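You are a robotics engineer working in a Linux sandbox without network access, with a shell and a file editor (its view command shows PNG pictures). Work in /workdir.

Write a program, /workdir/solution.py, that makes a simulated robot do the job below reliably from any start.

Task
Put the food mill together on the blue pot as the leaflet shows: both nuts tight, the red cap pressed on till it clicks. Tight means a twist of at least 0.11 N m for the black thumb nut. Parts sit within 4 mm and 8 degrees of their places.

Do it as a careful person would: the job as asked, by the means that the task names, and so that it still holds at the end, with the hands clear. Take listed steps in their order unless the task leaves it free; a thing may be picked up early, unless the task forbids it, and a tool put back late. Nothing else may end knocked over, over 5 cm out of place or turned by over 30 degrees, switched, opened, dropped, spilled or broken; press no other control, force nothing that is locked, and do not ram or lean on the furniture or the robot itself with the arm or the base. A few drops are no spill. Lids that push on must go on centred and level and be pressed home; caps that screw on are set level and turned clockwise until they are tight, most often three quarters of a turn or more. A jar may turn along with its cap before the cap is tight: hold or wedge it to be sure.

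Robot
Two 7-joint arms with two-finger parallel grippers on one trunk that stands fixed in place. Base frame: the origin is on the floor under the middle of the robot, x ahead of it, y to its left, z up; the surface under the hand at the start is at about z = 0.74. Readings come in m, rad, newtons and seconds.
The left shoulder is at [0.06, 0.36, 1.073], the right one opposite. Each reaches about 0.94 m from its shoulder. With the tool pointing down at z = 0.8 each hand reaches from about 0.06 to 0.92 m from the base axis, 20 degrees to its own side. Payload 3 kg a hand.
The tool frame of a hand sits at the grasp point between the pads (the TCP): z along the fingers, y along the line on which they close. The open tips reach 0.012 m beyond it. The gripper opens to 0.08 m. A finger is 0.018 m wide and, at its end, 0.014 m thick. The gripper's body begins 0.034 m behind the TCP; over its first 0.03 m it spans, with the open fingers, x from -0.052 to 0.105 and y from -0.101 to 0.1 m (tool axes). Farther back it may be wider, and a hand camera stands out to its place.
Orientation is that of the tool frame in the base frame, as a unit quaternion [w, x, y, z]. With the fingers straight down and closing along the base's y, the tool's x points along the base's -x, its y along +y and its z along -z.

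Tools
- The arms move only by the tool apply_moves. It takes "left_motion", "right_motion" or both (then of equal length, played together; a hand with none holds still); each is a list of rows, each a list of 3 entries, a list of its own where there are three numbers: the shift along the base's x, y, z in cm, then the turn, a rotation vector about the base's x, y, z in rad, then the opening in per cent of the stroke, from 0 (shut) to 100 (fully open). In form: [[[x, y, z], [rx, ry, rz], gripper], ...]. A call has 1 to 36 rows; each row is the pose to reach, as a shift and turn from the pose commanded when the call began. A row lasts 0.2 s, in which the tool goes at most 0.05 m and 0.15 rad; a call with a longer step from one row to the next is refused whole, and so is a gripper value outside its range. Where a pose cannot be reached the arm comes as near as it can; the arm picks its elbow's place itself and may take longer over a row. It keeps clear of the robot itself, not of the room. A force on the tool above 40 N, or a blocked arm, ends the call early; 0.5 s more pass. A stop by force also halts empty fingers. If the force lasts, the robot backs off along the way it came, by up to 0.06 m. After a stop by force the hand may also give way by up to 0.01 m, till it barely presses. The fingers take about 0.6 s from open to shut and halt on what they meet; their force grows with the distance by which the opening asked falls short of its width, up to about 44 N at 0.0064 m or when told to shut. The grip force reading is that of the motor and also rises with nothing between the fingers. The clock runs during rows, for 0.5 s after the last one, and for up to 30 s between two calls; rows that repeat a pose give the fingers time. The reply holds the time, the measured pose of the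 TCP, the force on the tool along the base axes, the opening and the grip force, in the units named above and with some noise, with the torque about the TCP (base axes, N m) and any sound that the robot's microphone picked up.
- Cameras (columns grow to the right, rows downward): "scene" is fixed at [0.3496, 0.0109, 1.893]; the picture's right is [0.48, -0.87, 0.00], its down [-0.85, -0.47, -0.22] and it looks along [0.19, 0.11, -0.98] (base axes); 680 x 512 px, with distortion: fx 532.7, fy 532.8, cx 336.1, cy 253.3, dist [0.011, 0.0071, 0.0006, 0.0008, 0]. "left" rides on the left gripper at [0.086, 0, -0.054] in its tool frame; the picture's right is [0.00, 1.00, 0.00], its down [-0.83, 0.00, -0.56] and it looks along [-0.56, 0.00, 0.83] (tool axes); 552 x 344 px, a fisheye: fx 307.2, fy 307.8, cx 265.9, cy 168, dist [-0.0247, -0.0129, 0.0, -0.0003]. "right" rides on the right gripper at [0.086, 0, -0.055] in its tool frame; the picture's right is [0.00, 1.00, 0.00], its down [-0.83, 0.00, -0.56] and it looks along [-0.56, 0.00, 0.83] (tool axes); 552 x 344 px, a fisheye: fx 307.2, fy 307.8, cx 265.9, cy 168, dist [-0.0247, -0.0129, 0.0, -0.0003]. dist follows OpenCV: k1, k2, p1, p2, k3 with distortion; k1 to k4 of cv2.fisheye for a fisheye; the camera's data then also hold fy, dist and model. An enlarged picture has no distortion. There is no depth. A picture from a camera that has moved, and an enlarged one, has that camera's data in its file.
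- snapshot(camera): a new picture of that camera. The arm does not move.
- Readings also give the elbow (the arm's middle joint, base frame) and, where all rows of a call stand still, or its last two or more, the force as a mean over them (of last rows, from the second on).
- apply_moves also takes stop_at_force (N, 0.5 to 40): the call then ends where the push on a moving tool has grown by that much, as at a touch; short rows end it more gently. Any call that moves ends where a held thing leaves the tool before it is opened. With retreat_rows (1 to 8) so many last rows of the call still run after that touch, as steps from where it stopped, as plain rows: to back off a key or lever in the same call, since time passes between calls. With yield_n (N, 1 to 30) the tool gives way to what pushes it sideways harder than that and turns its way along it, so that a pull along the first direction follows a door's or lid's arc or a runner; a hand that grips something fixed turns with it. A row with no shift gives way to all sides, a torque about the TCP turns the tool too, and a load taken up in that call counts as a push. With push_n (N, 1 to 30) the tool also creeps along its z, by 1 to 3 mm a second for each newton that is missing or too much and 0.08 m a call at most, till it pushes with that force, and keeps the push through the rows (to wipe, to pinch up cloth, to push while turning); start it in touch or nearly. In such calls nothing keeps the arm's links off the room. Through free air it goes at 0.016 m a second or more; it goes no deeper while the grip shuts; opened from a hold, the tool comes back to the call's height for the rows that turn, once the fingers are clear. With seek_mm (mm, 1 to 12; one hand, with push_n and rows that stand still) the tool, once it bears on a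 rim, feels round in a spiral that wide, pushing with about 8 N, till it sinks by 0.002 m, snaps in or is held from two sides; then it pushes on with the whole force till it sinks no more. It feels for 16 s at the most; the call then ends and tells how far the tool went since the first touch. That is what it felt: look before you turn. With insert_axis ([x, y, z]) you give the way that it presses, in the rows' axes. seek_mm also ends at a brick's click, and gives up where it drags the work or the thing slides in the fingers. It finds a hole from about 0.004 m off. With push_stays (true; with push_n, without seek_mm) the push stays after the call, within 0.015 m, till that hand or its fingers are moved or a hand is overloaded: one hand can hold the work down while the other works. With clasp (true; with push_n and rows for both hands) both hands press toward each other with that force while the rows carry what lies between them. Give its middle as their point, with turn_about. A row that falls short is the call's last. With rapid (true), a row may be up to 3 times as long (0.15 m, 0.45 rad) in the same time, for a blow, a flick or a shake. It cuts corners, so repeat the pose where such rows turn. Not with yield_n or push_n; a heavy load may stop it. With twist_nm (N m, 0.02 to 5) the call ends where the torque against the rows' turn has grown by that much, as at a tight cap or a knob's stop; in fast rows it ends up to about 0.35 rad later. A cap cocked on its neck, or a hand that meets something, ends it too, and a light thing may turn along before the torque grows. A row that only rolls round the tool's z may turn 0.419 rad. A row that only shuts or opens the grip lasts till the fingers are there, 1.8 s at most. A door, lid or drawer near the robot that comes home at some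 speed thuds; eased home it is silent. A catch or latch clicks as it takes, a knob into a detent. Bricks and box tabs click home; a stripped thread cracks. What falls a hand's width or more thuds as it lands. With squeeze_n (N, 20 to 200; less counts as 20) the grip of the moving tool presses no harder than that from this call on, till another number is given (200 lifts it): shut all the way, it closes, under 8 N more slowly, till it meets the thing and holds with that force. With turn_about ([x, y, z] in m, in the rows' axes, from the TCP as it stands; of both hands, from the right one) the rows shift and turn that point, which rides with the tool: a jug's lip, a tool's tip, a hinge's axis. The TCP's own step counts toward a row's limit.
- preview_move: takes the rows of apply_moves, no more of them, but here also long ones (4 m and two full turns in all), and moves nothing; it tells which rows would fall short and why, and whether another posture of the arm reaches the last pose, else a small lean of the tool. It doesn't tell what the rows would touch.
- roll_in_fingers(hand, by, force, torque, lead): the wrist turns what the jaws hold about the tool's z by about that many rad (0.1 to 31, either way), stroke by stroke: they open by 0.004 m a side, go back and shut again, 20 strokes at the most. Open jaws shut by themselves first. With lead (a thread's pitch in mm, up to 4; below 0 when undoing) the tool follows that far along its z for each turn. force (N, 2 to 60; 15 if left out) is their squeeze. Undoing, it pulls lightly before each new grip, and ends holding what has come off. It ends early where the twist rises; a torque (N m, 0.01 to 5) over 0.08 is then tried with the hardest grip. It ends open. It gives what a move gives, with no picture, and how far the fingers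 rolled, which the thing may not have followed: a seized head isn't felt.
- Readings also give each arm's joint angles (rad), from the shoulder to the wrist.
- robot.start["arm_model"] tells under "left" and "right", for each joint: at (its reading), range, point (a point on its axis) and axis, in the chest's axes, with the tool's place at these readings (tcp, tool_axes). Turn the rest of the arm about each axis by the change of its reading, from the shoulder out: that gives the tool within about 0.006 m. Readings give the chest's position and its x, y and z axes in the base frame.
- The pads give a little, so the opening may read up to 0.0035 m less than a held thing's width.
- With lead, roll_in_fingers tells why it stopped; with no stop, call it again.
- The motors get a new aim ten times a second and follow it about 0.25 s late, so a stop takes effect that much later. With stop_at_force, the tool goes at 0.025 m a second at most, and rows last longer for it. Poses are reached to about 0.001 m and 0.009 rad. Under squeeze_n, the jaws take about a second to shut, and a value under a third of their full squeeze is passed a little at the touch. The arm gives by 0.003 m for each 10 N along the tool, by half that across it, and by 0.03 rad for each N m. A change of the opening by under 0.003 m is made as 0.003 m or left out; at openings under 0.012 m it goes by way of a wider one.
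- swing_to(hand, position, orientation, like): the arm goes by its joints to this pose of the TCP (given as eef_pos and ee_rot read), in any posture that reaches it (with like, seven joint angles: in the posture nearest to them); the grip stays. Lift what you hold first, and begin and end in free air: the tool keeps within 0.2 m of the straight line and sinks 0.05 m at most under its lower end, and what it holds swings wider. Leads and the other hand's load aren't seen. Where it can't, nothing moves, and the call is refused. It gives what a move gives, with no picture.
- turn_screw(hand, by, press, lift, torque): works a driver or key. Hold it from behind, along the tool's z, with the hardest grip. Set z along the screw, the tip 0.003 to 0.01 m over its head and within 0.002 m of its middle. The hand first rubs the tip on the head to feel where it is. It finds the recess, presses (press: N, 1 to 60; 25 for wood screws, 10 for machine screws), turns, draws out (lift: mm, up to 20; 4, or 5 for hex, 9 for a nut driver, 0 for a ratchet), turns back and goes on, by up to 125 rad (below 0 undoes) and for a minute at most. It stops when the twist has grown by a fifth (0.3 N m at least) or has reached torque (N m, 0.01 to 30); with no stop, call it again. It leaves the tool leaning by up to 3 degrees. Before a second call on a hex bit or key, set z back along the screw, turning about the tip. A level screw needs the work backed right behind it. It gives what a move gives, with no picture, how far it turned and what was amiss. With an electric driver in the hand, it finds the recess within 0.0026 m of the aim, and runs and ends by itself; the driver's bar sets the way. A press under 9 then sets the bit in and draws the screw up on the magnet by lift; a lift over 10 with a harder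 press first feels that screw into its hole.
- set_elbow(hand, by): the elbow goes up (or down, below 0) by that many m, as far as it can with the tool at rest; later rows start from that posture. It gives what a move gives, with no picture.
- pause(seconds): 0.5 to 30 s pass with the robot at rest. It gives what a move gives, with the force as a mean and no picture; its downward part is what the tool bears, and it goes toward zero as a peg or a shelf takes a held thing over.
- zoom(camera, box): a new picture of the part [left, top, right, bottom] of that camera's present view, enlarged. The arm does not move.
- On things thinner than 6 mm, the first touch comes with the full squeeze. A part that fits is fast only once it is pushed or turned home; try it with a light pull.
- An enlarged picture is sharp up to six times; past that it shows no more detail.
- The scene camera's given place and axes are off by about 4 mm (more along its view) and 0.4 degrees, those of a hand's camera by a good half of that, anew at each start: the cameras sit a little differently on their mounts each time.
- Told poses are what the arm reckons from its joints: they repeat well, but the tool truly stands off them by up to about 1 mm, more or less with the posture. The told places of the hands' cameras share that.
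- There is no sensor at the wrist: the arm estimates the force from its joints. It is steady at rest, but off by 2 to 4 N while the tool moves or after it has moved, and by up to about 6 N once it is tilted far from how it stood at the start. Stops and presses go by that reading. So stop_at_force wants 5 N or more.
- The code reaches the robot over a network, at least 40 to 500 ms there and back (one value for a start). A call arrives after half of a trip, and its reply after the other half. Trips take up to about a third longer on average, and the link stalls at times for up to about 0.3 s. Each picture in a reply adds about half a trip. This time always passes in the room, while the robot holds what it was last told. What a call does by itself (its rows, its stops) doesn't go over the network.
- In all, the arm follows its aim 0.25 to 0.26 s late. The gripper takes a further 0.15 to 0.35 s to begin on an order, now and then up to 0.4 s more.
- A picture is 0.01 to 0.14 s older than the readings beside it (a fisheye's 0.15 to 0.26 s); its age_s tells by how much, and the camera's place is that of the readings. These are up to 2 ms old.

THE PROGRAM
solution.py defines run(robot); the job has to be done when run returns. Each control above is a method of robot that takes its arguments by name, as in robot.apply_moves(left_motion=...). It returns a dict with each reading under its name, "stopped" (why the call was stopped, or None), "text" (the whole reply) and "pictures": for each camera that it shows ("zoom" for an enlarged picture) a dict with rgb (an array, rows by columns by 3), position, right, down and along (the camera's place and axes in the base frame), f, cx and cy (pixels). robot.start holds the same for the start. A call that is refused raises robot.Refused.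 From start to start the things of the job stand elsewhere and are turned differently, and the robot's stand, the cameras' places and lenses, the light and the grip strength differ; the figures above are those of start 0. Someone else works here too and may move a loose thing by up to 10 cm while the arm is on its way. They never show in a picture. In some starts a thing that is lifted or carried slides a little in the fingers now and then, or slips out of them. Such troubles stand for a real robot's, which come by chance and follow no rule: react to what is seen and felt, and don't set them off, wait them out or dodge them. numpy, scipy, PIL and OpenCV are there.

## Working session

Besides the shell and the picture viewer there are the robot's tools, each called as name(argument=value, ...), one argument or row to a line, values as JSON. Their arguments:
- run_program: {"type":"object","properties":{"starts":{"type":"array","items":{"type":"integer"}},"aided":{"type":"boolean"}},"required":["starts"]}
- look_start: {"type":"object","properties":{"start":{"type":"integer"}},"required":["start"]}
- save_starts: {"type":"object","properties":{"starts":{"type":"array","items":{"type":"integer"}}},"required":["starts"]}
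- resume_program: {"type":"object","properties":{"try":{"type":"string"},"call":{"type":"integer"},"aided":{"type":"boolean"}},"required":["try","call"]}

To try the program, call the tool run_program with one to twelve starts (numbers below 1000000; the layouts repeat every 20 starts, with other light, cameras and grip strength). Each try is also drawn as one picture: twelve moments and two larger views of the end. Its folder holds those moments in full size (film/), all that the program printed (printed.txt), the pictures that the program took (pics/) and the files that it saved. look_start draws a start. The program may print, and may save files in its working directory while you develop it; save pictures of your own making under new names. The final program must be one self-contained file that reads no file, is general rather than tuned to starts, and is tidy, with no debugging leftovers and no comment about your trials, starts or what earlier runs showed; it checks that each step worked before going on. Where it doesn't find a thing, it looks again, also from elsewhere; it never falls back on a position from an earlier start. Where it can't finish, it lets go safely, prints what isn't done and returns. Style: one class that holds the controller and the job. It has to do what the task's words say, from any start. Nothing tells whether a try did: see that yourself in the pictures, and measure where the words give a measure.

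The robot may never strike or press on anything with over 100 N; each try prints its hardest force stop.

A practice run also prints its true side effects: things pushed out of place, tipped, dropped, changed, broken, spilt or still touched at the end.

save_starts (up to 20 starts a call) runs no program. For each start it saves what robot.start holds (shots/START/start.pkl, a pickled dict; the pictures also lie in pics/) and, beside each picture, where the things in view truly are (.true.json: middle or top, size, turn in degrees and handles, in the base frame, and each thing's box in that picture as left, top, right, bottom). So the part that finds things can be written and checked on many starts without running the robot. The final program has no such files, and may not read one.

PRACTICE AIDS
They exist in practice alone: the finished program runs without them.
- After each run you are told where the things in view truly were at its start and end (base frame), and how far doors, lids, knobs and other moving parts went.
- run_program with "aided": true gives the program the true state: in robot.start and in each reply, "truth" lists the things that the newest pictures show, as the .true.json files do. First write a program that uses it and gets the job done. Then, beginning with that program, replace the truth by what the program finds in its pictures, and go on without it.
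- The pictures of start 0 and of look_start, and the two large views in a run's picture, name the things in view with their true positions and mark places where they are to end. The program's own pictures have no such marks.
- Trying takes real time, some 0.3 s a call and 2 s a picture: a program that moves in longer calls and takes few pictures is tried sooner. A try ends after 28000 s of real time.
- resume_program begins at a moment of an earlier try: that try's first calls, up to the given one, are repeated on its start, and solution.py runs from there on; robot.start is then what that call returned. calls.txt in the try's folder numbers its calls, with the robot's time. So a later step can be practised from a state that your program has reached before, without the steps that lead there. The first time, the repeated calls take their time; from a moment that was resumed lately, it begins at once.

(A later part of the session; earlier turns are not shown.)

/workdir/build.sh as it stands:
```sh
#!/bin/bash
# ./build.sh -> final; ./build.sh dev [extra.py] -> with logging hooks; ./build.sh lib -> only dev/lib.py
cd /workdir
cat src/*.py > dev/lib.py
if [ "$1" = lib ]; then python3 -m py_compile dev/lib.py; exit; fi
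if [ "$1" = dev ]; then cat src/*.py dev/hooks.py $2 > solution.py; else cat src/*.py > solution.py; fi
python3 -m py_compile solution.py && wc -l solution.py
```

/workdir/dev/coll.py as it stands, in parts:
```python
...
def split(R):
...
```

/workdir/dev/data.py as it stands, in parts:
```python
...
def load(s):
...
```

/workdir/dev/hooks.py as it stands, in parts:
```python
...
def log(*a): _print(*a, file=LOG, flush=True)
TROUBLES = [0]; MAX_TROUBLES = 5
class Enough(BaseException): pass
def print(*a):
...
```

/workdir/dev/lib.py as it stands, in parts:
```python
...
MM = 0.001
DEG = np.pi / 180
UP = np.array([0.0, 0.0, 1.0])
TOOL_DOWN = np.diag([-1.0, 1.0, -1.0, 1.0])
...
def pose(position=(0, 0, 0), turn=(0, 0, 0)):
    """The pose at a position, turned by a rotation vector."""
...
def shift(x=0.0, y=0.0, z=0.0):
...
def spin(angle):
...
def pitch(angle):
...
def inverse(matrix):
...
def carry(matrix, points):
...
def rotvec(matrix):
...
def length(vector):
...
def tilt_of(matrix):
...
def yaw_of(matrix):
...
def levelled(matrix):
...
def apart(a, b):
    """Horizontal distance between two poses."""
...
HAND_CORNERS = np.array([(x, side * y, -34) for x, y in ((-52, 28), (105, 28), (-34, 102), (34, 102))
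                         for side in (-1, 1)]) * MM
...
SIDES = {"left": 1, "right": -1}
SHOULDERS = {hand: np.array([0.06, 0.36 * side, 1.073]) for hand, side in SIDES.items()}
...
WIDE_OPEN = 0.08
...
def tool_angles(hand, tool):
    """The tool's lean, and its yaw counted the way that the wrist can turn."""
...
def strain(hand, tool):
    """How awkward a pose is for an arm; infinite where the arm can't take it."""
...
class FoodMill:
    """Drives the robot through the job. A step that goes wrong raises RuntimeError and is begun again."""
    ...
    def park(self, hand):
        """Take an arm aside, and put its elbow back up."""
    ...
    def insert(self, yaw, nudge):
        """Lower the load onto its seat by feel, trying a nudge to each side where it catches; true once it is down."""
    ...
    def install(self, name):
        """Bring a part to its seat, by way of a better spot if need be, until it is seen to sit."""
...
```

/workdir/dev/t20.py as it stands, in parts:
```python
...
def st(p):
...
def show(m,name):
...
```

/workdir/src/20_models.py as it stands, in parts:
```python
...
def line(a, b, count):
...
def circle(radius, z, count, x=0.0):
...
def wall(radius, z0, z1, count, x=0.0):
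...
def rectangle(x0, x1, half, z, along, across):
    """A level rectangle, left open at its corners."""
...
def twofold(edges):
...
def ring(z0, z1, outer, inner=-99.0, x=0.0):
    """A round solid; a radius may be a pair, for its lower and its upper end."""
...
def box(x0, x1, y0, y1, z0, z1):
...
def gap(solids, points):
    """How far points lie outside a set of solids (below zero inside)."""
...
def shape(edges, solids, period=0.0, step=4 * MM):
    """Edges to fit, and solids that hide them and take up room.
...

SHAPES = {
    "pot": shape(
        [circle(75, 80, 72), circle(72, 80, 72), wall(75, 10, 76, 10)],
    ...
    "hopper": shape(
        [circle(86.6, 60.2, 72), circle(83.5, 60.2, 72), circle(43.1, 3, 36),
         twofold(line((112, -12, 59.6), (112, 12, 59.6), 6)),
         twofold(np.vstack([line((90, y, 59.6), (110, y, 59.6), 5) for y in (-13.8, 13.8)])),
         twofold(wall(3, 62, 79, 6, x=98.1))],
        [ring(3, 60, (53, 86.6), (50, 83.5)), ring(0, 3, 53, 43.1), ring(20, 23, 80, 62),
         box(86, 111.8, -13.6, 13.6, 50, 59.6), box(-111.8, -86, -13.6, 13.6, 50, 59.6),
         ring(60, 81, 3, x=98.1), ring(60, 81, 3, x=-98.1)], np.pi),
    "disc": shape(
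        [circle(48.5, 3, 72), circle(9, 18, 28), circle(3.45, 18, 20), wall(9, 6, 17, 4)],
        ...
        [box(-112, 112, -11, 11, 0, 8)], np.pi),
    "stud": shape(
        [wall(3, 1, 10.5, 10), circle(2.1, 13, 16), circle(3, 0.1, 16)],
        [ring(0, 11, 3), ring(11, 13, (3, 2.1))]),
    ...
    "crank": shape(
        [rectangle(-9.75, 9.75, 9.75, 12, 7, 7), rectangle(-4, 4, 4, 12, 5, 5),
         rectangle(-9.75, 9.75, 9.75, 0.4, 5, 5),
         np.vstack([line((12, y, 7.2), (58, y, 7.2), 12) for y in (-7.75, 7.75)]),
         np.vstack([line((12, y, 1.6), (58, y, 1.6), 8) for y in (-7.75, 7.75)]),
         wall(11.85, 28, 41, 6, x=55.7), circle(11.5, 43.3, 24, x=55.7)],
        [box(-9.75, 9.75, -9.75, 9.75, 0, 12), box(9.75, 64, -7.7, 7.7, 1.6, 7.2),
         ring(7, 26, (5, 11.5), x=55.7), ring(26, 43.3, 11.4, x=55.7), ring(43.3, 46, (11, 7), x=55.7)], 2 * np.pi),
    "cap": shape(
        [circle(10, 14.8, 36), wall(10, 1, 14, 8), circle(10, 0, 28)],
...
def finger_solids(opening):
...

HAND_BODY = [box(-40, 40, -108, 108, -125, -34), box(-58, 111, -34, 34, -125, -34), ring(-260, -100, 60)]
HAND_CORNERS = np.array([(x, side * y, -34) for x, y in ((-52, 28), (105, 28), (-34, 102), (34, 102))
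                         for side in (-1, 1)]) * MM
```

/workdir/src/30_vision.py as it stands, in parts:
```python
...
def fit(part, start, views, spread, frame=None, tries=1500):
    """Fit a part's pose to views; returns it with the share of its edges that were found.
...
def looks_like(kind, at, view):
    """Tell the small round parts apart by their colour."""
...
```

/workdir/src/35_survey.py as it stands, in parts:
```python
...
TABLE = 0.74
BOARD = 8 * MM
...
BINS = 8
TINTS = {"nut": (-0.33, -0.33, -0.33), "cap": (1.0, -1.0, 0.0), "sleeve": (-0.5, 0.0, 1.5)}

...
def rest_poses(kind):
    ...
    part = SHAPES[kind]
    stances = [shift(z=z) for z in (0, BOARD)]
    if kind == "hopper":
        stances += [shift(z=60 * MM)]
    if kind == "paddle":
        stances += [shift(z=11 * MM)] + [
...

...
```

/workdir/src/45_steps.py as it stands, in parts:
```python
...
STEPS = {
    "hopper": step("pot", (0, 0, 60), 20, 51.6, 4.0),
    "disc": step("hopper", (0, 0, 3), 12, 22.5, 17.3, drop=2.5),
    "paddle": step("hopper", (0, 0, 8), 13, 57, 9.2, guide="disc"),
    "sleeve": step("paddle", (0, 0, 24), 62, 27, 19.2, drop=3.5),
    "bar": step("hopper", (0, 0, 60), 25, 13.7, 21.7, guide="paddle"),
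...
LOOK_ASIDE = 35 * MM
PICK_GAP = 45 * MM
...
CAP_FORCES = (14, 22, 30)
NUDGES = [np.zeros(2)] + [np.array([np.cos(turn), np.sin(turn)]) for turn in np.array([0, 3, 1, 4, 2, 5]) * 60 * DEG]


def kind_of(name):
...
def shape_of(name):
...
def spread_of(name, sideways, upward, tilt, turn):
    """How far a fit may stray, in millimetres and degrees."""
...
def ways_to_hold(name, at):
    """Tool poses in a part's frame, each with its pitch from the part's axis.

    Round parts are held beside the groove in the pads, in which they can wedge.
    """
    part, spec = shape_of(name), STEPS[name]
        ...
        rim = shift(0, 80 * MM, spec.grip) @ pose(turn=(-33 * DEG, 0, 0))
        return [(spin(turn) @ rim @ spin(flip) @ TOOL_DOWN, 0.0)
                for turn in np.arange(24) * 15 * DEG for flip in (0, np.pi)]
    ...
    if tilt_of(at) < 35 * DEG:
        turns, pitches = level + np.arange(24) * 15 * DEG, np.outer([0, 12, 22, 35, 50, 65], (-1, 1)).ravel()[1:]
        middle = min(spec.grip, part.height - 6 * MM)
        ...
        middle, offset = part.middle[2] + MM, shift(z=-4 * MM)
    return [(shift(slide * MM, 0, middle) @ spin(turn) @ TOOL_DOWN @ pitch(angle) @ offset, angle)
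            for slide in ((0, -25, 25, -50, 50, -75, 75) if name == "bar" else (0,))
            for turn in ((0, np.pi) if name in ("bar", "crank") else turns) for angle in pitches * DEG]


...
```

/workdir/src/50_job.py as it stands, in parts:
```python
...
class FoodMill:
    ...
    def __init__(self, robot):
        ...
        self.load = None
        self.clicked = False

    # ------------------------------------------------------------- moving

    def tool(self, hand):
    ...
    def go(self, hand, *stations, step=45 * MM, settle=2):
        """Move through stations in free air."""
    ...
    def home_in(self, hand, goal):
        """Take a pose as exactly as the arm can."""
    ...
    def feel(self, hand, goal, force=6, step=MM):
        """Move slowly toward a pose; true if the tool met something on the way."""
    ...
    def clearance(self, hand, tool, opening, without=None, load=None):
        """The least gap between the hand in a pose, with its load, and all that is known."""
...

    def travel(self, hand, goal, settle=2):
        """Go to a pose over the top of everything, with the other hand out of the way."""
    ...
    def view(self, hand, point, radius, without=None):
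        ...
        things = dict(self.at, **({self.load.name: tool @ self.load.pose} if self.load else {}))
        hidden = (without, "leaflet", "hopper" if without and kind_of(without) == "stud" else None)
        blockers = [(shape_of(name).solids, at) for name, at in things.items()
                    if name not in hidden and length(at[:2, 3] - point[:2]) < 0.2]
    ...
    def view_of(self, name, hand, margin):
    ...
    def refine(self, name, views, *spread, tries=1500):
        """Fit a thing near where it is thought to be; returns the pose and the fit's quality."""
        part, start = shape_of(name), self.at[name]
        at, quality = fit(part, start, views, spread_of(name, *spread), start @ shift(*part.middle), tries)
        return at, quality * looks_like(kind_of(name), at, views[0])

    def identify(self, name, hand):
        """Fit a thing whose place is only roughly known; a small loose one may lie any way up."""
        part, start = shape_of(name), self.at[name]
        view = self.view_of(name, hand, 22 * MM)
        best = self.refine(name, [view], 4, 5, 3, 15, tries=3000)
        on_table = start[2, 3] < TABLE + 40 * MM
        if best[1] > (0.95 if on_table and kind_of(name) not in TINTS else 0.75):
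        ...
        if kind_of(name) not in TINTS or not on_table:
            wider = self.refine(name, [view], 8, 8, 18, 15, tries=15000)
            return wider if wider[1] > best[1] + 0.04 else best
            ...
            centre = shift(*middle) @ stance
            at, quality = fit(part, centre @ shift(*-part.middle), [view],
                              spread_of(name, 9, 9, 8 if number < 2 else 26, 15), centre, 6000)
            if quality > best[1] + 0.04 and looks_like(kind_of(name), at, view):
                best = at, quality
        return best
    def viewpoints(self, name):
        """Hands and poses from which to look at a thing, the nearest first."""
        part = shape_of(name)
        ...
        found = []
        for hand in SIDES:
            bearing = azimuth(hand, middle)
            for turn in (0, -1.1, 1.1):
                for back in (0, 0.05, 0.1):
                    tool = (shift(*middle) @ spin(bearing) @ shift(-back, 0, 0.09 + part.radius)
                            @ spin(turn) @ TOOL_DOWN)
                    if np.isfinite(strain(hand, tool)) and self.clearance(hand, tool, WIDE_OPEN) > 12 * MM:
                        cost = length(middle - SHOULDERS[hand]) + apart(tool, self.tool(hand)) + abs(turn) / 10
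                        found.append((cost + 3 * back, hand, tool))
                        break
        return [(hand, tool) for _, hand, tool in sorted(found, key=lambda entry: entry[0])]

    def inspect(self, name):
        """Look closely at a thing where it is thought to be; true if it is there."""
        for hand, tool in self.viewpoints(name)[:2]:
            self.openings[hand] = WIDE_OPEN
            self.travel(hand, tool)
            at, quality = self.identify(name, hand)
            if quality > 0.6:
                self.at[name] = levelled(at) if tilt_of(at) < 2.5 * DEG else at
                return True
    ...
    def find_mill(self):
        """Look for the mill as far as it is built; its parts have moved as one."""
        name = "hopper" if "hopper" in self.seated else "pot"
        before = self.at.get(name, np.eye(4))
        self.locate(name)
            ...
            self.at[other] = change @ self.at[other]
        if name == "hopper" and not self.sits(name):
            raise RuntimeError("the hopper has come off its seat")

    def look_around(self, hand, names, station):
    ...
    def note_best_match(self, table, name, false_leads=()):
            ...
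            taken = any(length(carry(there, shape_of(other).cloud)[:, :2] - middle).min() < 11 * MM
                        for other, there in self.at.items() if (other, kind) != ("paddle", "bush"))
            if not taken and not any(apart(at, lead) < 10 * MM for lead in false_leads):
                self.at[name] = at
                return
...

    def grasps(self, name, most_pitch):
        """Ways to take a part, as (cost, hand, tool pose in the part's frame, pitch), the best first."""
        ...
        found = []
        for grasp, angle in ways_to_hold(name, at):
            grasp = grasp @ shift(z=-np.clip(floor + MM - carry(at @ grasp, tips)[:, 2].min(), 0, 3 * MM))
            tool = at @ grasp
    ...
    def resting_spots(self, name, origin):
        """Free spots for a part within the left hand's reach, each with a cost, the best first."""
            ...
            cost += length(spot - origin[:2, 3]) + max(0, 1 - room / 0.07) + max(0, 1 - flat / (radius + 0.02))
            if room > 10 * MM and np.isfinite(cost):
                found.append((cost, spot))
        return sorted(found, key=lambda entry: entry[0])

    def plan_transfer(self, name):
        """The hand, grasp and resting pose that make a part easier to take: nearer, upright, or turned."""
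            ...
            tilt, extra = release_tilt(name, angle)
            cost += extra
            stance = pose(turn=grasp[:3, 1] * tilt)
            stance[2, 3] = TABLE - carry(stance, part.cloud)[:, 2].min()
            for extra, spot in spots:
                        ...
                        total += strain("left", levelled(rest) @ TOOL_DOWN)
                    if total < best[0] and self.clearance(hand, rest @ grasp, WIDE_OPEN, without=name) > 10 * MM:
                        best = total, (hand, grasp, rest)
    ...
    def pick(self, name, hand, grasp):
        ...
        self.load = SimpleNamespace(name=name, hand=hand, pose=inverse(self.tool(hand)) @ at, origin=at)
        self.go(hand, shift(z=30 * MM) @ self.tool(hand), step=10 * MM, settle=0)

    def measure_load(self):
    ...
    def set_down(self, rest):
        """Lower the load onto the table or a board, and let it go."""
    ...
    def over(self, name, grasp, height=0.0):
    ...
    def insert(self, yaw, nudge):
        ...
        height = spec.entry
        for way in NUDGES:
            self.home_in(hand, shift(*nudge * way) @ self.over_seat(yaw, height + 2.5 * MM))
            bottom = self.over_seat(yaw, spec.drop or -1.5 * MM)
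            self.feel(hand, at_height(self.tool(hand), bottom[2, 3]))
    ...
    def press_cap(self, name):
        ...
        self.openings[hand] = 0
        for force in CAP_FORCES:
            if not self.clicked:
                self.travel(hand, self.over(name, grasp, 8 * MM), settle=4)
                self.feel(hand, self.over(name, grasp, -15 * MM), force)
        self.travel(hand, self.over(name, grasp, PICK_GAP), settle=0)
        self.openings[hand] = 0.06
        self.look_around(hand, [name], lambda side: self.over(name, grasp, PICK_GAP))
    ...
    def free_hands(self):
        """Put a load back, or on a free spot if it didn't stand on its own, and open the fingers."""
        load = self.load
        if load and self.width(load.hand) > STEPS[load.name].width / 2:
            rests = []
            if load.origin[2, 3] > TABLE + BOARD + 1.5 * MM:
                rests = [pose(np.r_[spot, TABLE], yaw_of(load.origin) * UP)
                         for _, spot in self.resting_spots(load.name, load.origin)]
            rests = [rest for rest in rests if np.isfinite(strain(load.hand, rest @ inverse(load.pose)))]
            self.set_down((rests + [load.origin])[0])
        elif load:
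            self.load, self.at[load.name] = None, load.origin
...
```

```bash
cd /workdir && python3 - <<'EOF'
def sub(p, *pairs):
    s=open(p).read()
    for a,b in pairs:
        assert s.count(a)==1,(p,a,s.count(a))
        s=s.replace(a,b)
    open(p,'w').write(s)

sub('src/20_models.py',
('''SHAPES = {
''','''RIM = [circle(86, 60, 72), circle(83, 60, 72)]
BOWL = [ring(3, 60, (53, 86), (50, 83)), ring(0, 3, 53, 43), ring(20, 23, 80, 62),
        box(86, 111.8, -13.6, 13.6, 50, 59.6), box(-111.8, -86, -13.6, 13.6, 50, 59.6)]
SHAPES = {
'''),
('''        [circle(86.6, 60.2, 72), circle(83.5, 60.2, 72), circle(43.1, 3, 36),
         twofold(line((112, -12, 59.6), (112, 12, 59.6), 6)),
         twofold(np.vstack([line((90, y, 59.6), (110, y, 59.6), 5) for y in (-13.8, 13.8)])),
         twofold(wall(3, 62, 79, 6, x=98.1))],
        [ring(3, 60, (53, 86.6), (50, 83.5)), ring(0, 3, 53, 43.1), ring(20, 23, 80, 62),
         box(86, 111.8, -13.6, 13.6, 50, 59.6), box(-111.8, -86, -13.6, 13.6, 50, 59.6),
         ring(60, 81, 3, x=98.1), ring(60, 81, 3, x=-98.1)], np.pi),
''','''        RIM + [circle(43, 3, 36), twofold(line((112, -12, 59.6), (112, 12, 59.6), 6)),
               twofold(np.vstack([line((90, y, 59.6), (110, y, 59.6), 5) for y in (-13.8, 13.8)])),
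               twofold(wall(3, 62, 79, 6, x=98.1))],
        BOWL + [ring(60, 81, 3, x=98.1), ring(60, 81, 3, x=-98.1)], np.pi),
'''),
('''    "stud": shape(
''','''    "bar on hopper": shape(
        [rectangle(-112, 112, 11, 8, 44, 6), circle(86, 0, 72), circle(83, 0, 72)],
        [box(-112, 112, -11, 11, 0, 8), ring(-57, 0, (53, 86), (50, 83))], np.pi),
    "stud": shape(
'''),
('''        [rectangle(-9.75, 9.75, 9.75, 12, 7, 7), rectangle(-4, 4, 4, 12, 5, 5),
         rectangle(-9.75, 9.75, 9.75, 0.4, 5, 5),
         np.vstack([line((12, y, 7.2), (58, y, 7.2), 12) for y in (-7.75, 7.75)]),
         np.vstack([line((12, y, 1.6), (58, y, 1.6), 8) for y in (-7.75, 7.75)]),
         wall(11.85, 28, 41, 6, x=55.7), circle(11.5, 43.3, 24, x=55.7)],
        [box(-9.75, 9.75, -9.75, 9.75, 0, 12), box(9.75, 64, -7.7, 7.7, 1.6, 7.2),
         ring(7, 26, (5, 11.5), x=55.7), ring(26, 43.3, 11.4, x=55.7), ring(43.3, 46, (11, 7), x=55.7)], 2 * np.pi),
''','''        [rectangle(-9.7, 9.7, 9.78, 12.08, 7, 7), rectangle(-4, 4, 4, 12.08, 5, 5),
         rectangle(-9.7, 9.7, 9.78, 0.4, 5, 5),
         twofold(np.vstack([line((9.65, y, 1), (9.65, y, 11), 4) for y in (-9.77, 9.77)])),
         np.vstack([line((12, y, 7.3), (58, y, 7.3), 12) for y in (-7.76, 7.76)]),
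         np.vstack([line((12, y, 1.63), (58, y, 1.63), 8) for y in (-7.76, 7.76)]),
         wall(11.85, 29, 40, 6, x=55.95), circle(11.7, 42.8, 24, x=55.95), circle(5.9, 7.6, 14, x=55.95)],
        [box(-9.65, 9.65, -9.75, 9.75, 0, 12), box(9.65, 64, -7.7, 7.7, 1.6, 7.2),
         ring(7, 26, (5, 11.5), x=55.95), ring(26, 42.8, 11.4, x=55.95), ring(42.8, 46, (11, 7), x=55.95)],
        2 * np.pi),
'''))
s=open('src/20_models.py').read()
s=s.replace('''RIM = [circle(86, 60, 72), circle(83, 60, 72)]
BOWL = [ring(3, 60, (53, 86), (50, 83)), ring(0, 3, 53, 43), ring(20, 23, 80, 62),
        box(86, 111.8, -13.6, 13.6, 50, 59.6), box(-111.8, -86, -13.6, 13.6, 50, 59.6)]
''','').replace('''        RIM + [circle(43, 3, 36), twofold(line((112, -12, 59.6), (112, 12, 59.6), 6)),
               twofold(np.vstack([line((90, y, 59.6), (110, y, 59.6), 5) for y in (-13.8, 13.8)])),
               twofold(wall(3, 62, 79, 6, x=98.1))],
        BOWL + [ring(60, 81, 3, x=98.1), ring(60, 81, 3, x=-98.1)], np.pi),
''','''        [circle(86, 60, 72), circle(83, 60, 72), circle(43, 3, 36),
         twofold(line((112, -12, 59.6), (112, 12, 59.6), 6)),
         twofold(np.vstack([line((90, y, 59.6), (110, y, 59.6), 5) for y in (-13.8, 13.8)])),
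         twofold(wall(3, 62, 79, 6, x=98.1))],
        [ring(3, 60, (53, 86), (50, 83)), ring(0, 3, 53, 43), ring(20, 23, 80, 62),
         box(86, 111.8, -13.6, 13.6, 50, 59.6), box(-111.8, -86, -13.6, 13.6, 50, 59.6),
         ring(60, 81, 3, x=98.1), ring(60, 81, 3, x=-98.1)], np.pi),
''')
open('src/20_models.py','w').write(s)

sub('src/35_survey.py',
('''    if kind == "hopper":
        stances += [shift(z=60 * MM)]
''','''    if kind in ON_THE_POT:
        stances += [shift(z=ON_THE_POT[kind])]
'''),
('''TINTS = {''','''ON_THE_POT = {"hopper": 60 * MM, "bar": 120 * MM}
TINTS = {'''))

sub('src/45_steps.py',
('''NUDGES = [np.zeros(2)] + [np.array([np.cos(turn), np.sin(turn)]) for turn in np.array([0, 3, 1, 4, 2, 5]) * 60 * DEG]
''','''NUDGES = np.array([(0, 0), (0.4, 0), (1.1, 0), (0.5, 0.9), (0.5, -0.9), (-1, 0), (-0.5, 0.9), (-0.5, -0.9)])
'''),
('''    """Tool poses in a part's frame, each with its pitch from the part's axis.

    Round parts are held beside the groove in the pads, in which they can wedge.
    """''','''    """Tool poses in a part's frame, each with its pitch from the part's axis and a cost.

    Round parts are held beside the groove in the pads, in which they can wedge.
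    In a tight spot, the bar may be taken by its end and a small part by its top.
    """'''),
('''rim @ spin(flip) @ TOOL_DOWN, 0.0)''','''rim @ spin(flip) @ TOOL_DOWN, 0.0, 0.0)'''),
('''np.outer([0, 12, 22, 35, 50, 65], (-1, 1))''','''np.outer([0, 12, 22, 28, 35, 50, 65], (-1, 1))'''),
('''    return [(shift(slide * MM, 0, middle) @ spin(turn) @ TOOL_DOWN @ pitch(angle) @ offset, angle)
            for slide in ((0, -25, 25, -50, 50, -75, 75) if name == "bar" else (0,))
            for turn in ((0, np.pi) if name in ("bar", "crank") else turns) for angle in pitches * DEG]
''','''    places = [(0, 0)]
    if name == "bar":
        places = [(slide, 0) for slide in range(-100, 101, 25)]
    if kind_of(name) in TINTS and tilt_of(at) < 35 * DEG:
        places += [(0, 5)]
    return [(shift(slide * MM, 0, middle + rise * MM) @ spin(turn) @ TOOL_DOWN @ pitch(angle) @ offset,
             angle, abs(slide) / 15 + rise / 2)
            for slide, rise in places
            for turn in ((0, np.pi) if name in ("bar", "crank") else turns) for angle in pitches * DEG]
'''))

sub('src/50_job.py',
('''        hidden = (without, "leaflet", "hopper" if without and kind_of(without) == "stud" else None)
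''','''        hidden = (without, "leaflet", "hopper" if without in ("bar", "stud 1", "stud 2") else None)
'''),
('''        part, start = shape_of(name), self.at[name]
        at, quality = fit(part, start, views, spread_of(name, *spread), start @ shift(*part.middle), tries)
''','''        start = self.at[name]
        part = SHAPES["bar on hopper"] if name == "bar" and name in self.seated else shape_of(name)
        at, quality = fit(part, start, views, spread_of(name, *spread), start @ shift(*shape_of(name).middle), tries)
'''),
('''    def identify(self, name, hand):''','''    def identify(self, name, views):'''),
('''        view = self.view_of(name, hand, 22 * MM)
        best = self.refine(name, [view], 4, 5, 3, 15, tries=3000)
''','''        best = self.refine(name, views, 4, 5, 3, 15, tries=3000)
'''),
('''wider = self.refine(name, [view], 8, 8, 18, 15, tries=15000)''','''wider = self.refine(name, views, 8, 8, 18, 15, tries=15000)'''),
('''centre @ shift(*-part.middle), [view],''','''centre @ shift(*-part.middle), views,'''),
('''looks_like(kind_of(name), at, view):
                best''','''looks_like(kind_of(name), at, views[0]):
                best'''),
('''        """Hands and poses from which to look at a thing, the nearest first."""''',
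 '''        """Hands, each with a pair of poses from which to look at a thing, the nearest first."""'''),
('''                for back in (0, 0.05, 0.1):''','''                for back in (0, 0.05, 0.1, 0.15):'''),
('''                    if np.isfinite(strain(hand, tool)) and self.clearance(hand, tool, WIDE_OPEN) > 12 * MM:
                        cost = length(middle - SHOULDERS[hand]) + apart(tool, self.tool(hand)) + abs(turn) / 10
                        found.append((cost + 3 * back, hand, tool))
                        break
        return [(hand, tool) for _, hand, tool in sorted(found, key=lambda entry: entry[0])]
''','''                    aside = LOOK_ASIDE * (levelled(self.at[name]) if name == "bar" else tool)[:2, 1]
                    pair = [shift(*side * aside) @ tool for side in (1, -1)]
                    if all(np.isfinite(strain(hand, station)) and self.clearance(hand, station, WIDE_OPEN) > 12 * MM
                           for station in pair):
                        cost = length(middle - SHOULDERS[hand]) + apart(tool, self.tool(hand)) + abs(turn) / 10
                        found.append((cost + 3 * back, hand, pair))
                        break
        return [(hand, pair) for _, hand, pair in sorted(found, key=lambda entry: entry[0])]
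'''),
('''        for hand, tool in self.viewpoints(name)[:2]:
            self.openings[hand] = WIDE_OPEN
            self.travel(hand, tool)
            at, quality = self.identify(name, hand)
            if quality > 0.6:
''','''        for hand, pair in self.viewpoints(name)[:2]:
            self.openings[hand], views = WIDE_OPEN, []
            for station in pair:
                self.travel(hand, station)
                views.append(self.view_of(name, hand, 22 * MM))
            at, quality = self.identify(name, views)
            if quality > 0.57:
'''),
('''        name = "hopper" if "hopper" in self.seated else "pot"
''','''        name = next((name for name in ("bar", "hopper") if name in self.seated), "pot")
'''),
('''        if name == "hopper" and not self.sits(name):
            raise RuntimeError("the hopper has come off its seat")
''','''        if name != "pot" and not self.sits(name):
            raise RuntimeError(f"the {name} has come off its seat")
'''),
('''                        for other, there in self.at.items() if (other, kind) != ("paddle", "bush"))
''','''                        for other, there in self.at.items()
                        if (other, kind) != ("paddle", "bush") and not {name, other} <= set(self.seated))
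'''),
('''        for grasp, angle in ways_to_hold(name, at):
''','''        for grasp, angle, extra in ways_to_hold(name, at):
'''),
('''            for hand in SIDES:
                cost = max(strain(hand, tool), strain(hand, tool @ shift(z=-PICK_GAP)))
                if np.isfinite(cost):
                    around = min(self.clearance(hand, tool @ shift(z=-back), opening, without=name)
                                 for back in (0, PICK_GAP))
                    own = gap(HAND_BODY + finger_solids(opening), carry(inverse(grasp), part.cloud)).min()
                    cost += 3 * sum(apart(tool, tried) < 6 * MM and length(rotvec(inverse(tried) @ tool)) < 25 * DEG
                                    for tried in self.tried[hand])
                    cost += abs(grasp[0, 3]) / (15 * MM) * (name == "bar")
                    if min(around, own) > MM:
                        found.append((cost + max(0, 1 - around / (20 * MM)) * 2, hand, grasp, angle))
''','''            if gap(HAND_BODY + finger_solids(opening), carry(inverse(grasp), part.cloud)).min() < MM:
                continue
            hover = tool @ shift(z=-PICK_GAP)
            stations = [tool, shift(z=self.lift_for(name)) @ tool] + [shift(z=rise) @ hover for rise in (0, 0.05, 0.1)]
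            for hand in SIDES:
                cost, around = extra + max(strain(hand, tool), strain(hand, hover)), np.inf
                for station in stations:
                    if np.isfinite(cost) and around > MM:
                        around = min(around, self.clearance(hand, station, opening, without=name))
                cost += 3 * sum(apart(tool, tried) < 6 * MM and length(rotvec(inverse(tried) @ tool)) < 25 * DEG
                                for tried in self.tried[hand])
                if np.isfinite(cost) and around > MM:
                    found.append((cost + max(0, 1 - around / (20 * MM)) * 2, hand, grasp, angle))
'''),
('''    def grasps(self, name, most_pitch):''','''    def lift_for(self, name):
        """How far a part has to go straight up to come free."""
        return STEPS[name].entry + 5 * MM if self.at[name][2, 3] > TABLE + 40 * MM else 15 * MM

    def grasps(self, name, most_pitch):'''),
('''        self.clicked = False
        at = self.at.pop(name)
''','''        self.clicked = False
        lifted, at = shift(z=self.lift_for(name)) @ self.tool(hand), self.at.pop(name)
'''),
('''        self.go(hand, shift(z=30 * MM) @ self.tool(hand), step=10 * MM, settle=0)
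''','''        self.go(hand, lifted, lifted @ shift(z=-PICK_GAP), step=10 * MM, settle=0)
'''),
('''        for way in NUDGES:
            self.home_in(hand, shift(*nudge * way) @ self.over_seat(yaw, height + 2.5 * MM))
''','''        for way in NUDGES @ self.tool(hand)[:2, :2].T:
            self.home_in(hand, shift(*nudge * way) @ self.over_seat(yaw, height + 2.5 * MM))
'''),
('''        for force in CAP_FORCES:
            if not self.clicked:
                self.travel(hand, self.over(name, grasp, 8 * MM), settle=4)
                self.feel(hand, self.over(name, grasp, -15 * MM), force)
''','''        for force in CAP_FORCES:
            self.travel(hand, self.over(name, grasp, 8 * MM), settle=4)
            self.feel(hand, self.over(name, grasp, -15 * MM), force)
            if self.clicked:
                break
'''),
('''        """Put a load back, or on a free spot if it didn't stand on its own, and open the fingers."""
''','''        """Put a load on a free spot, or else back where it was, and open the fingers."""
'''),
('''            rests = []
            if load.origin[2, 3] > TABLE + BOARD + 1.5 * MM:
                rests = [pose(np.r_[spot, TABLE], yaw_of(load.origin) * UP)
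                         for _, spot in self.resting_spots(load.name, load.origin)]
            rests = [rest for rest in rests if np.isfinite(strain(load.hand, rest @ inverse(load.pose)))]
            self.set_down((rests + [load.origin])[0])
''','''            foot = np.r_[load.origin[:2, 3], carry(load.origin, shape_of(load.name).cloud)[:, 2].min()]
            rests = (shift(*np.r_[spot, TABLE] - foot) @ load.origin
                     for _, spot in self.resting_spots(load.name, load.origin))
            self.set_down(next((rest for rest in rests if self.has_room(load.hand, rest @ inverse(load.pose))),
                               load.origin))
'''),
('''    def travel(self, hand, goal, settle=2):''','''    def has_room(self, hand, tool, without=None):
        """Whether an arm can take a pose, with its open hand well clear of everything."""
        return np.isfinite(strain(hand, tool)) and self.clearance(hand, tool, WIDE_OPEN, without) > 12 * MM

    def travel(self, hand, goal, settle=2):'''),
('''                    if all(np.isfinite(strain(hand, station)) and self.clearance(hand, station, WIDE_OPEN) > 12 * MM
                           for station in pair):
''','''                    if all(self.has_room(hand, station) for station in pair):
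'''),
('''and self.clearance(hand, rest @ grasp, WIDE_OPEN, without=name) > 10 * MM:''','''and self.has_room(hand, rest @ grasp, without=name):'''),
)
EOF
./build.sh lib; ls runs/024_start15/state* runs/024_start16/state* | tail -22
```

```text
runs/024_start15/state_63_install.pkl
runs/024_start15/state_72_line_up.pkl
runs/024_start15/state_80_insert.pkl
runs/024_start15/state_86_install.pkl
runs/024_start15/state_95_line_up.pkl
runs/024_start16/state_111_insert.pkl
runs/024_start16/state_127_install.pkl
runs/024_start16/state_135_line_up.pkl
runs/024_start16/state_146_insert.pkl
runs/024_start16/state_152_install.pkl
runs/024_start16/state_177_install.pkl
runs/024_start16/state_202_install.pkl
runs/024_start16/state_218_install.pkl
runs/024_start16/state_241_install.pkl
runs/024_start16/state_38_install.pkl
runs/024_start16/state_46_line_up.pkl
runs/024_start16/state_54_insert.pkl
runs/024_start16/state_63_install.pkl
runs/024_start16/state_72_line_up.pkl
runs/024_start16/state_80_insert.pkl
runs/024_start16/state_89_install.pkl
runs/024_start16/state_97_line_up.pkl
```

```bash
cd /workdir && ls runs/024_start15/ | grep state | sort -t_ -k2 -n | tail -4; cat > /tmp/a.py <<'EOF'
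import sys; sys.path.insert(0,'/workdir/dev')
from t20 import *
import glob
f=sorted(glob.glob('runs/024_start15/state*install.pkl'),key=lambda s:int(s.split('state_')[1].split('_')[0]))[-1]
m=st(f); print({k:v[:3,3].round(3) for k,v in m.at.items()}); print(yaw_of(m.at['hopper'])/DEG); show(m,'nut 2')
for c,h,g,a in m.grasps('nut 2',np.pi)[:5]: print(round(c,2),h,g[:3,3]*1000,a/DEG)
m=st('runs/024_start16/state_241_install.pkl'); show(m,'bar')
for c,h,g,a in m.grasps('bar',np.pi)[:5]: print(round(c,2),h,g[:3,3]*1000,a/DEG)
EOF
python3 /tmp/a.py
```

```text
state_314_install.pkl
state_319_install.pkl
state_323_install.pkl
state_327_install.pkl
{'pot': array([0.669, 0.117, 0.74 ]), 'hopper': array([0.669, 0.118, 0.797]), 'disc': array([0.669, 0.119, 0.803]), 'paddle': array([0.67 , 0.118, 0.807]), 'sleeve': array([0.668, 0.118, 0.831]), 'bar': array([0.668, 0.117, 0.859]), 'leaflet': array([0.82, 0.1 , 0.74]), 'crank': array([ 0.566, -0.26 ,  0.748]), 'cap': array([ 0.678, -0.154,  0.744]), 'nut 2': array([0.664, 0.003, 0.739]), 'bush': array([ 0.71 , -0.16 ,  0.748]), 'stud 1': array([0.726, 0.197, 0.867]), 'nut 1': array([0.727, 0.196, 0.868])}
51.39734597524303
nut 2 no hand can take the nut 2
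bar no hand can take the bar
6.84 left [102.775  -0.     15.055] -12.0
7.39 left [80.507  0.    15.63 ] 22.0
7.43 left [81.901  0.    14.979] 28.0
7.64 left [83.432  0.    14.042] 35.0
8.21 left [100.    0.   13.7] 0.0
```

```bash
cd /workdir && cat > /tmp/a.py <<'EOF'
import sys; sys.path.insert(0,'/workdir/dev')
from t20 import *
m=st('runs/024_start15/state_327_install.pkl'); name='nut 2'; at=m.at[name]
print(tilt_of(at)/DEG)
out=[]
for grasp,angle,extra in ways_to_hold(name,at):
    tool=at@grasp; hover=tool@shift(z=-PICK_GAP)
    if np.isfinite(strain('right',tool)):
        st_=[tool,shift(z=.015)@tool]+[shift(z=r)@hover for r in (0,.05,.1)]
        c=np.array([m.clearance('right',s,0.039,without=name) for s in st_])*1000
        out.append((c.min(),angle/DEG,extra,tool_angles('right',tool)[1]/DEG,(carry(tool,HAND_CORNERS)[:,2].min()-TABLE)*1000,c))
for o in sorted(out,key=lambda o:-o[0])[:24]: print(*np.round(o[:5],1),o[5].round(1))
m=st('runs/024_start16/state_241_install.pkl'); print(len(m.free_spots), m.resting_spots('bar',m.at['bar'])[:5]); print({k:v[:3,3].round(3) for k,v in m.at.items()})
EOF
python3 /tmp/a.py
```

```text
0.0
5.8 -35.0 0.0 86.6 -17.6 [ 5.8 12.1  5.8 28.2 30.7]
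5.7 -35.0 2.5 86.6 -12.6 [ 5.7 10.9  8.6 25.3 34.8]
4.1 -35.0 0.0 101.6 -17.6 [ 4.1 10.9  6.5 35.1 38.3]
3.2 -35.0 0.0 71.6 -17.6 [ 3.2  5.6 14.2 17.4 22.6]
3.0 -35.0 2.5 101.6 -12.6 [ 3.   8.4  9.3 36.7 42.4]
2.1 -35.0 2.5 71.6 -12.6 [ 2.1  2.7 11.3 17.1 26.7]
2.0 -28.0 0.0 86.6 -4.4 [ 2.   5.7 12.3 24.2 28.2]
-0.0 -50.0 0.0 41.6 -44.2 [ 4.3 -0.  11.4  9.7 12.1]
-0.4 -28.0 2.5 86.6 0.6 [-0.4  6.1 12.3 21.8 31.5]
-1.0 -28.0 0.0 101.6 -4.4 [-1.   4.1 12.5 34.  34.4]
-1.5 -35.0 0.0 116.6 -17.6 [-1.5  3.9 12.1 30.4 39.6]
-1.5 -35.0 2.5 116.6 -12.6 [-1.5  2.3 10.9 28.3 43.7]
-2.0 -28.0 2.5 101.6 0.6 [-2.   3.1 10.2 34.1 38.8]
-2.9 -22.0 0.0 86.6 7.0 [-2.9 -0.1  6.5 20.3 26.1]
-3.0 -28.0 0.0 71.6 -4.4 [-1.9 -3.   4.  15.5 21.6]
-3.9 -50.0 2.5 41.6 -39.2 [ 4.6 -3.9  7.6  9.7 12.2]
-4.3 -35.0 2.5 131.6 -12.6 [-4.3 -1.4  5.2 17.6 34. ]
-4.8 -22.0 2.5 86.6 12.0 [-4.8 -1.   4.6 19.6 27.4]
-5.3 -28.0 0.0 116.6 -4.4 [-5.3 -1.1  4.6 27.9 37.6]
-5.4 -28.0 2.5 71.6 0.6 [-2.8 -5.4  2.  13.8 26. ]
-5.5 -35.0 0.0 131.6 -17.6 [-3.9 -5.5  6.5 19.9 30.4]
-6.0 -22.0 0.0 101.6 7.0 [-6.  -2.2  3.4 27.7 31.1]
-6.2 -28.0 2.5 116.6 0.6 [-6.2 -3.   3.1 25.5 42. ]
-6.7 -35.0 0.0 56.6 -17.6 [-2.4 -6.7  1.9  9.5 17.7]
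96 []
{'leaflet': array([0.722, 0.21 , 0.74 ]), 'pot': array([0.56 , 0.237, 0.74 ]), 'bar': array([0.438, 0.264, 0.74 ]), 'crank': array([ 0.48 , -0.096,  0.748]), 'cap': array([ 0.47 , -0.158,  0.744]), 'nut 1': array([0.676, 0.09 , 0.744]), 'nut 2': array([ 0.418, -0.272,  0.744]), 'bush': array([ 0.622, -0.032,  0.748]), 'hopper': array([0.561, 0.238, 0.798]), 'disc': array([0.558, 0.237, 0.803]), 'paddle': array([0.56 , 0.238, 0.806]), 'sleeve': array([0.56 , 0.238, 0.831])}
```

```bash
cd /workdir && ls runs/024_start16/ | grep -v -E 'fit|state'; ls runs/024_start16/film
```

```text
calls.txt
film
film.png
log.txt
pics
printed.txt
solution.py
00_0s.png
01_18s.png
02_43s.png
03_70s.png
04_96s.png
05_120s.png
06_155s.png
07_182s.png
08_235s.png
09_283s.png
10_351s.png
11_396s.png
```

```bash
cd /workdir && python3 dev/mont.py runs/024_start16/film/05_120s.png runs/024_start16/film/07_182s.png runs/024_start15/film/08*.png runs/024_start15/film/06*.png -c 2 -s 1.0; python3 -c "
from PIL import Image; print(Image.open('/workdir/pics/m.png').size)"
```

```text
(1280, 800)
```

View /workdir/pics/m.png

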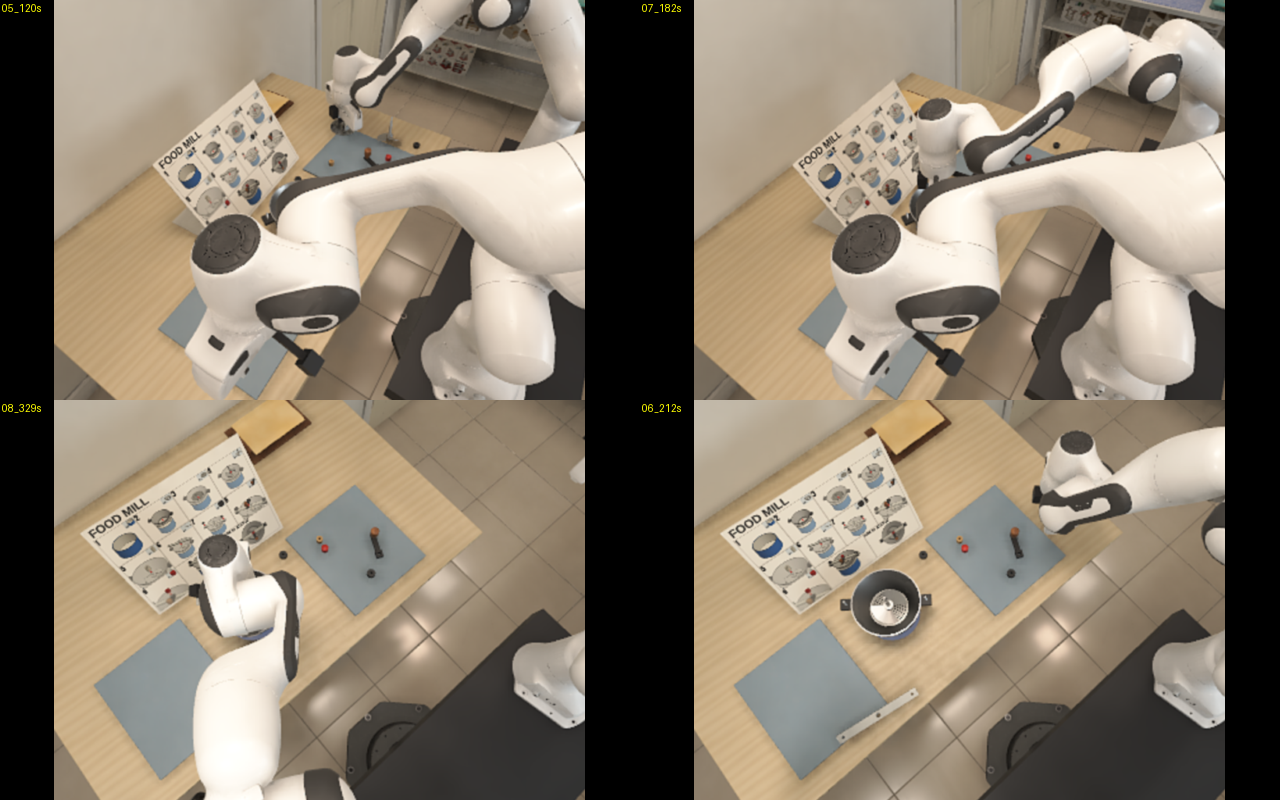

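```bash
cd /workdir && cat > /tmp/x.py <<'EOF'
def dev_main(spy):
    m=FoodMill(spy); h='left'
    def pot():
        spy.snapshot(camera='scene'); spy.snapshot(camera='left')
        return np.array([t for t in spy.truth if t['name'].split()[-1]=='pot'][0]['centre'])
    m.park('right'); m.openings[h]=0.039
    for lean,z,dist in ((0,.762,97),(-22,.762,82),(0,.775,97)):
        m.go(h, shift(0.5,0.2,1.05)@TOOL_DOWN)
        c=pot()
        T=shift(c[0]-dist*MM,c[1],z)@TOOL_DOWN@pitch(lean*DEG)
        m.go(h, shift(-.05,0,.15)@T, shift(-.05)@T)
        m.feel(h,T,force=15); tcp=m.tool(h)
        m.go(h, shift(-.05)@T, shift(-.05,0,.15)@T); m.go(h, shift(0.5,0.2,1.05)@TOOL_DOWN)
        c2=pot(); log('RESULT',lean,z,c*1000,c2*1000,tcp[:3,3]*1000,'extent',(length(c2[:2]-tcp[:2,3])-.075)*1000)
EOF
sed -i 's/MAX_TROUBLES = 5/MAX_TROUBLES = 12/' dev/hooks.py; ./build.sh dev /tmp/x.py; python3 - <<'EOF'
import json,glob
for s in range(20):
    t=json.load(open(f'/workdir/shots/{s}/pics/000_scene.true.json')) if glob.glob(f'/workdir/shots/{s}/pics/000_scene.true.json') else None
    if t is None: print(glob.glob(f'/workdir/shots/{s}/*')); break
    t=t if isinstance(t,list) else t.get('things',t)
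    print(s,[(x['name'],x['centre'][:2]) for x in t if x['name'].split()[-1] in('pot',)], sorted({x['name'] for x in t}) if s==0 else '')
EOF
```

```text
1557 solution.py
0 [('blue enamel pot', [0.603, 0.143])] ['black thumb nut', 'blue enamel pot', 'cross bar', 'hopper board', 'mill crank', 'mill hopper', 'mill paddle', 'paddle board', 'red spindle cap', 'sieve disc', 'spacer sleeve']
1 [('blue enamel pot', [0.645, 0.172])] 
2 [('blue enamel pot', [0.562, 0.066])] 
3 [('blue enamel pot', [0.595, 0.044])] 
4 [('blue enamel pot', [0.614, 0.187])] 
5 [('blue enamel pot', [0.674, 0.266])] 
6 [('blue enamel pot', [0.565, 0.16])] 
7 [('blue enamel pot', [0.524, 0.163])] 
8 [('blue enamel pot', [0.627, 0.224])] 
9 [('blue enamel pot', [0.663, 0.233])] 
10 [('blue enamel pot', [0.602, 0.101])] 
11 [('blue enamel pot', [0.749, 0.263])] 
12 [('blue enamel pot', [0.575, 0.252])] 
13 [('blue enamel pot', [0.66, 0.224])] 
14 [('blue enamel pot', [0.584, 0.187])] 
15 [('blue enamel pot', [0.669, 0.116])] 
16 [('blue enamel pot', [0.56, 0.238])] 
17 [('blue enamel pot', [0.663, 0.105])] 
18 [('blue enamel pot', [0.69, 0.081])] 
19 [('blue enamel pot', [0.649, 0.101])] 
```

run_program(
  starts=[1],
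  aided=true,
)

```text
start 1: the program ran to its end; ended at 50 s after 28 calls; force stops 0; side effects: none; picture: runs/025_start1/film.png
truly, at the start (base frame, m): blue enamel pot middle [0.645, 0.172, 0.78], turned -67.0 degrees; mill hopper middle [0.656, 0.572, 0.788], turned -85.0 degrees; sieve disc middle [0.826, -0.161, 0.757], turned 3.0 degrees; mill paddle middle [0.719, -0.028, 0.791], turned -177.0 degrees; spacer sleeve middle [0.503, 0.295, 0.754], turned 95.0 degrees; cross bar middle [0.486, 0.47, 0.752], turned -74.0 degrees; mill crank middle [0.647, -0.137, 0.771], turned 23.0 degrees; black thumb nut middle [0.529, -0.181, 0.756], turned -57.0 degrees; black thumb nut middle [0.569, -0.136, 0.756], turned -87.0 degrees; red spindle cap middle [0.744, -0.222, 0.757], turned 110.0 degrees; food mill leaflet middle [0.93, 0.268, 0.873], turned -98.0 degrees; hopper board middle [0.612, 0.568, 0.744], turned -85.0 degrees; paddle board middle [0.67, -0.116, 0.752], turned -88.0 degrees
truly, at the end (base frame, m): blue enamel pot middle [0.653, 0.172, 0.78], turned -67.0 degrees; mill hopper middle [0.656, 0.572, 0.788], turned -85.0 degrees; sieve disc middle [0.826, -0.161, 0.757], turned 3.0 degrees; mill paddle middle [0.719, -0.028, 0.791], turned -177.0 degrees; spacer sleeve middle [0.503, 0.295, 0.754], turned 95.0 degrees; cross bar middle [0.486, 0.47, 0.752], turned -74.0 degrees; mill crank middle [0.647, -0.137, 0.771], turned 23.0 degrees; black thumb nut middle [0.529, -0.181, 0.756], turned -57.0 degrees; black thumb nut middle [0.569, -0.136, 0.756], turned -87.0 degrees; red spindle cap middle [0.744, -0.222, 0.757], turned 110.0 degrees
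end t=49.7 calls=28 cpu=0 real=35
```

```bash
cd /workdir && cut -c1-220 runs/025_start1/log.txt
```

```text
    #6 t=12.8 l [525.3 171.3 762. ] w 0.0387 F [-0.4, 0.4, -1.3] M [-0.18, 0.03, -0.05] {'stop_at_force': 15} STOP stopped in row 20 (left hand): the force on the tool changed by as much as was a
RESULT 0 0.762 [645. 172. 780.] [653. 172. 780.] [525.3 171.3 762. ] extent 52.70191854471103
    #15 t=29.3 l [569.9 170.8 766.3] w 0.0387 F [-10.3, 1.2, 8.4] M [-0.12, -0.63, -0.05] {'stop_at_force': 15} 
RESULT -22 0.762 [653. 172. 780.] [653. 172. 780.] [569.9 170.8 766.3] extent 8.108663808293851
    #24 t=45.7 l [556.1 172.6 775.5] w 0.0387 F [-1.4, 1.6, 0.3] M [-0.3, -0.11, -0.2] {'stop_at_force': 15} 
RESULT 0 0.775 [653. 172. 780.] [653. 172. 780.] [556.1 172.6 775.5] extent 21.901857567334577
!! end t=49.7 calls=28 cpu=0 real=35
```

```bash
cd /workdir && cat > dev/ed.py <<'EOF'
def sub(p, *pairs):
    s=open('/workdir/src/'+p).read()
    for a,b in pairs:
        assert s.count(a)==1,(p,a,s.count(a))
        s=s.replace(a,b)
    open('/workdir/src/'+p,'w').write(s)
EOF
python3 - <<'EOF'
import sys; sys.path.insert(0,'dev')
from ed import sub
sub('20_models.py',
('''HAND_BODY = [box(-40, 40, -108, 108, -125, -34), box(-58, 111, -34, 34, -125, -34), ring(-260, -100, 60)]
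''','''HAND_BODY = [box(-40, 40, -108, 108, -125, -34), box(0, 111, -34, 34, -125, -34), box(-55, 0, -34, 34, -125, -50),
             ring(-260, -100, 60)]
'''))
sub('50_job.py',
('''            if room > 10 * MM and np.isfinite(cost):
                found.append((cost, spot))
''','''            if np.isfinite(cost):
                found.append((cost, spot))
'''),
('''    def has_room(self, hand, tool, without=None):
        """Whether an arm can take a pose, with its open hand well clear of everything."""
        return np.isfinite(strain(hand, tool)) and self.clearance(hand, tool, WIDE_OPEN, without) > 12 * MM
''','''    def has_room(self, hand, tool, load=None):
        """Whether an arm can take a pose, with its open hand and its load well clear of everything."""
        return (np.isfinite(strain(hand, tool))
                and self.clearance(hand, tool, WIDE_OPEN, load and load.name, load) > 12 * MM)
'''),
('''            cost += extra
            stance =''','''            cost += extra
            load = SimpleNamespace(name=name, pose=inverse(grasp))
            stance ='''),
('''self.has_room(hand, rest @ grasp, without=name):''','''self.has_room(hand, rest @ grasp, load):'''),
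('''if self.has_room(load.hand, rest @ inverse(load.pose))),''','''if self.has_room(load.hand, rest @ inverse(load.pose), load)),'''),
)
EOF
./build.sh lib; cat > /tmp/a.py <<'EOF'
import sys; sys.path.insert(0,'/workdir/dev')
from t20 import *
m=st('runs/024_start15/state_327_install.pkl'); show(m,'nut 2')
for c,h,g,a in m.grasps('nut 2',np.pi)[:5]: print(round(c,2),h,g[:3,3]*1000,a/DEG)
m=st('runs/024_start16/state_241_install.pkl'); show(m,'bar'); print(m.resting_spots('bar',m.at['bar'])[:8]); r=m.plan_transfer('bar'); print(yaw_of(r[2])/DEG, r[1][:3,3])
m.at['bar']=r[2]; show(m,'bar')
EOF
python3 /tmp/a.py
```

```text
nut 2 fit right lean [22. -1.  0.] yaw 87 pitch 22 -15 2.9s
4.79 right [ 0.     0.445 20.572] -22.0
bar transfer left lean [-12.  -0.   0.] yaw -88 pitch 12 (array([0.44, 0.  , 0.74]), 0) 1.5s
[(np.float64(2.365397701228911), array([0.44, 0.  ])), (np.float64(2.410257932805661), array([0.44, 0.08])), (np.float64(2.470982075127328), array([0.44, 0.1 ])), (np.float64(2.487297106289646), array([ 0.62, -0.12])), (np.float64(2.5378485016888472), array([ 0.54, -0.02])), (np.float64(2.570431288022607), array([0.54, 0.  ])), (np.float64(2.5738813488993886), array([0.46, 0.08])), (np.float64(2.5857663422796118), array([ 0.44, -0.02]))]
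150.0 [ 0.103 -0.     0.015]
bar fit left lean [0. 0. 0.] yaw -30 pitch 0 62 1.6s
```

```bash
cd /workdir && ./build.sh dev
```

```text
1546 solution.py
```

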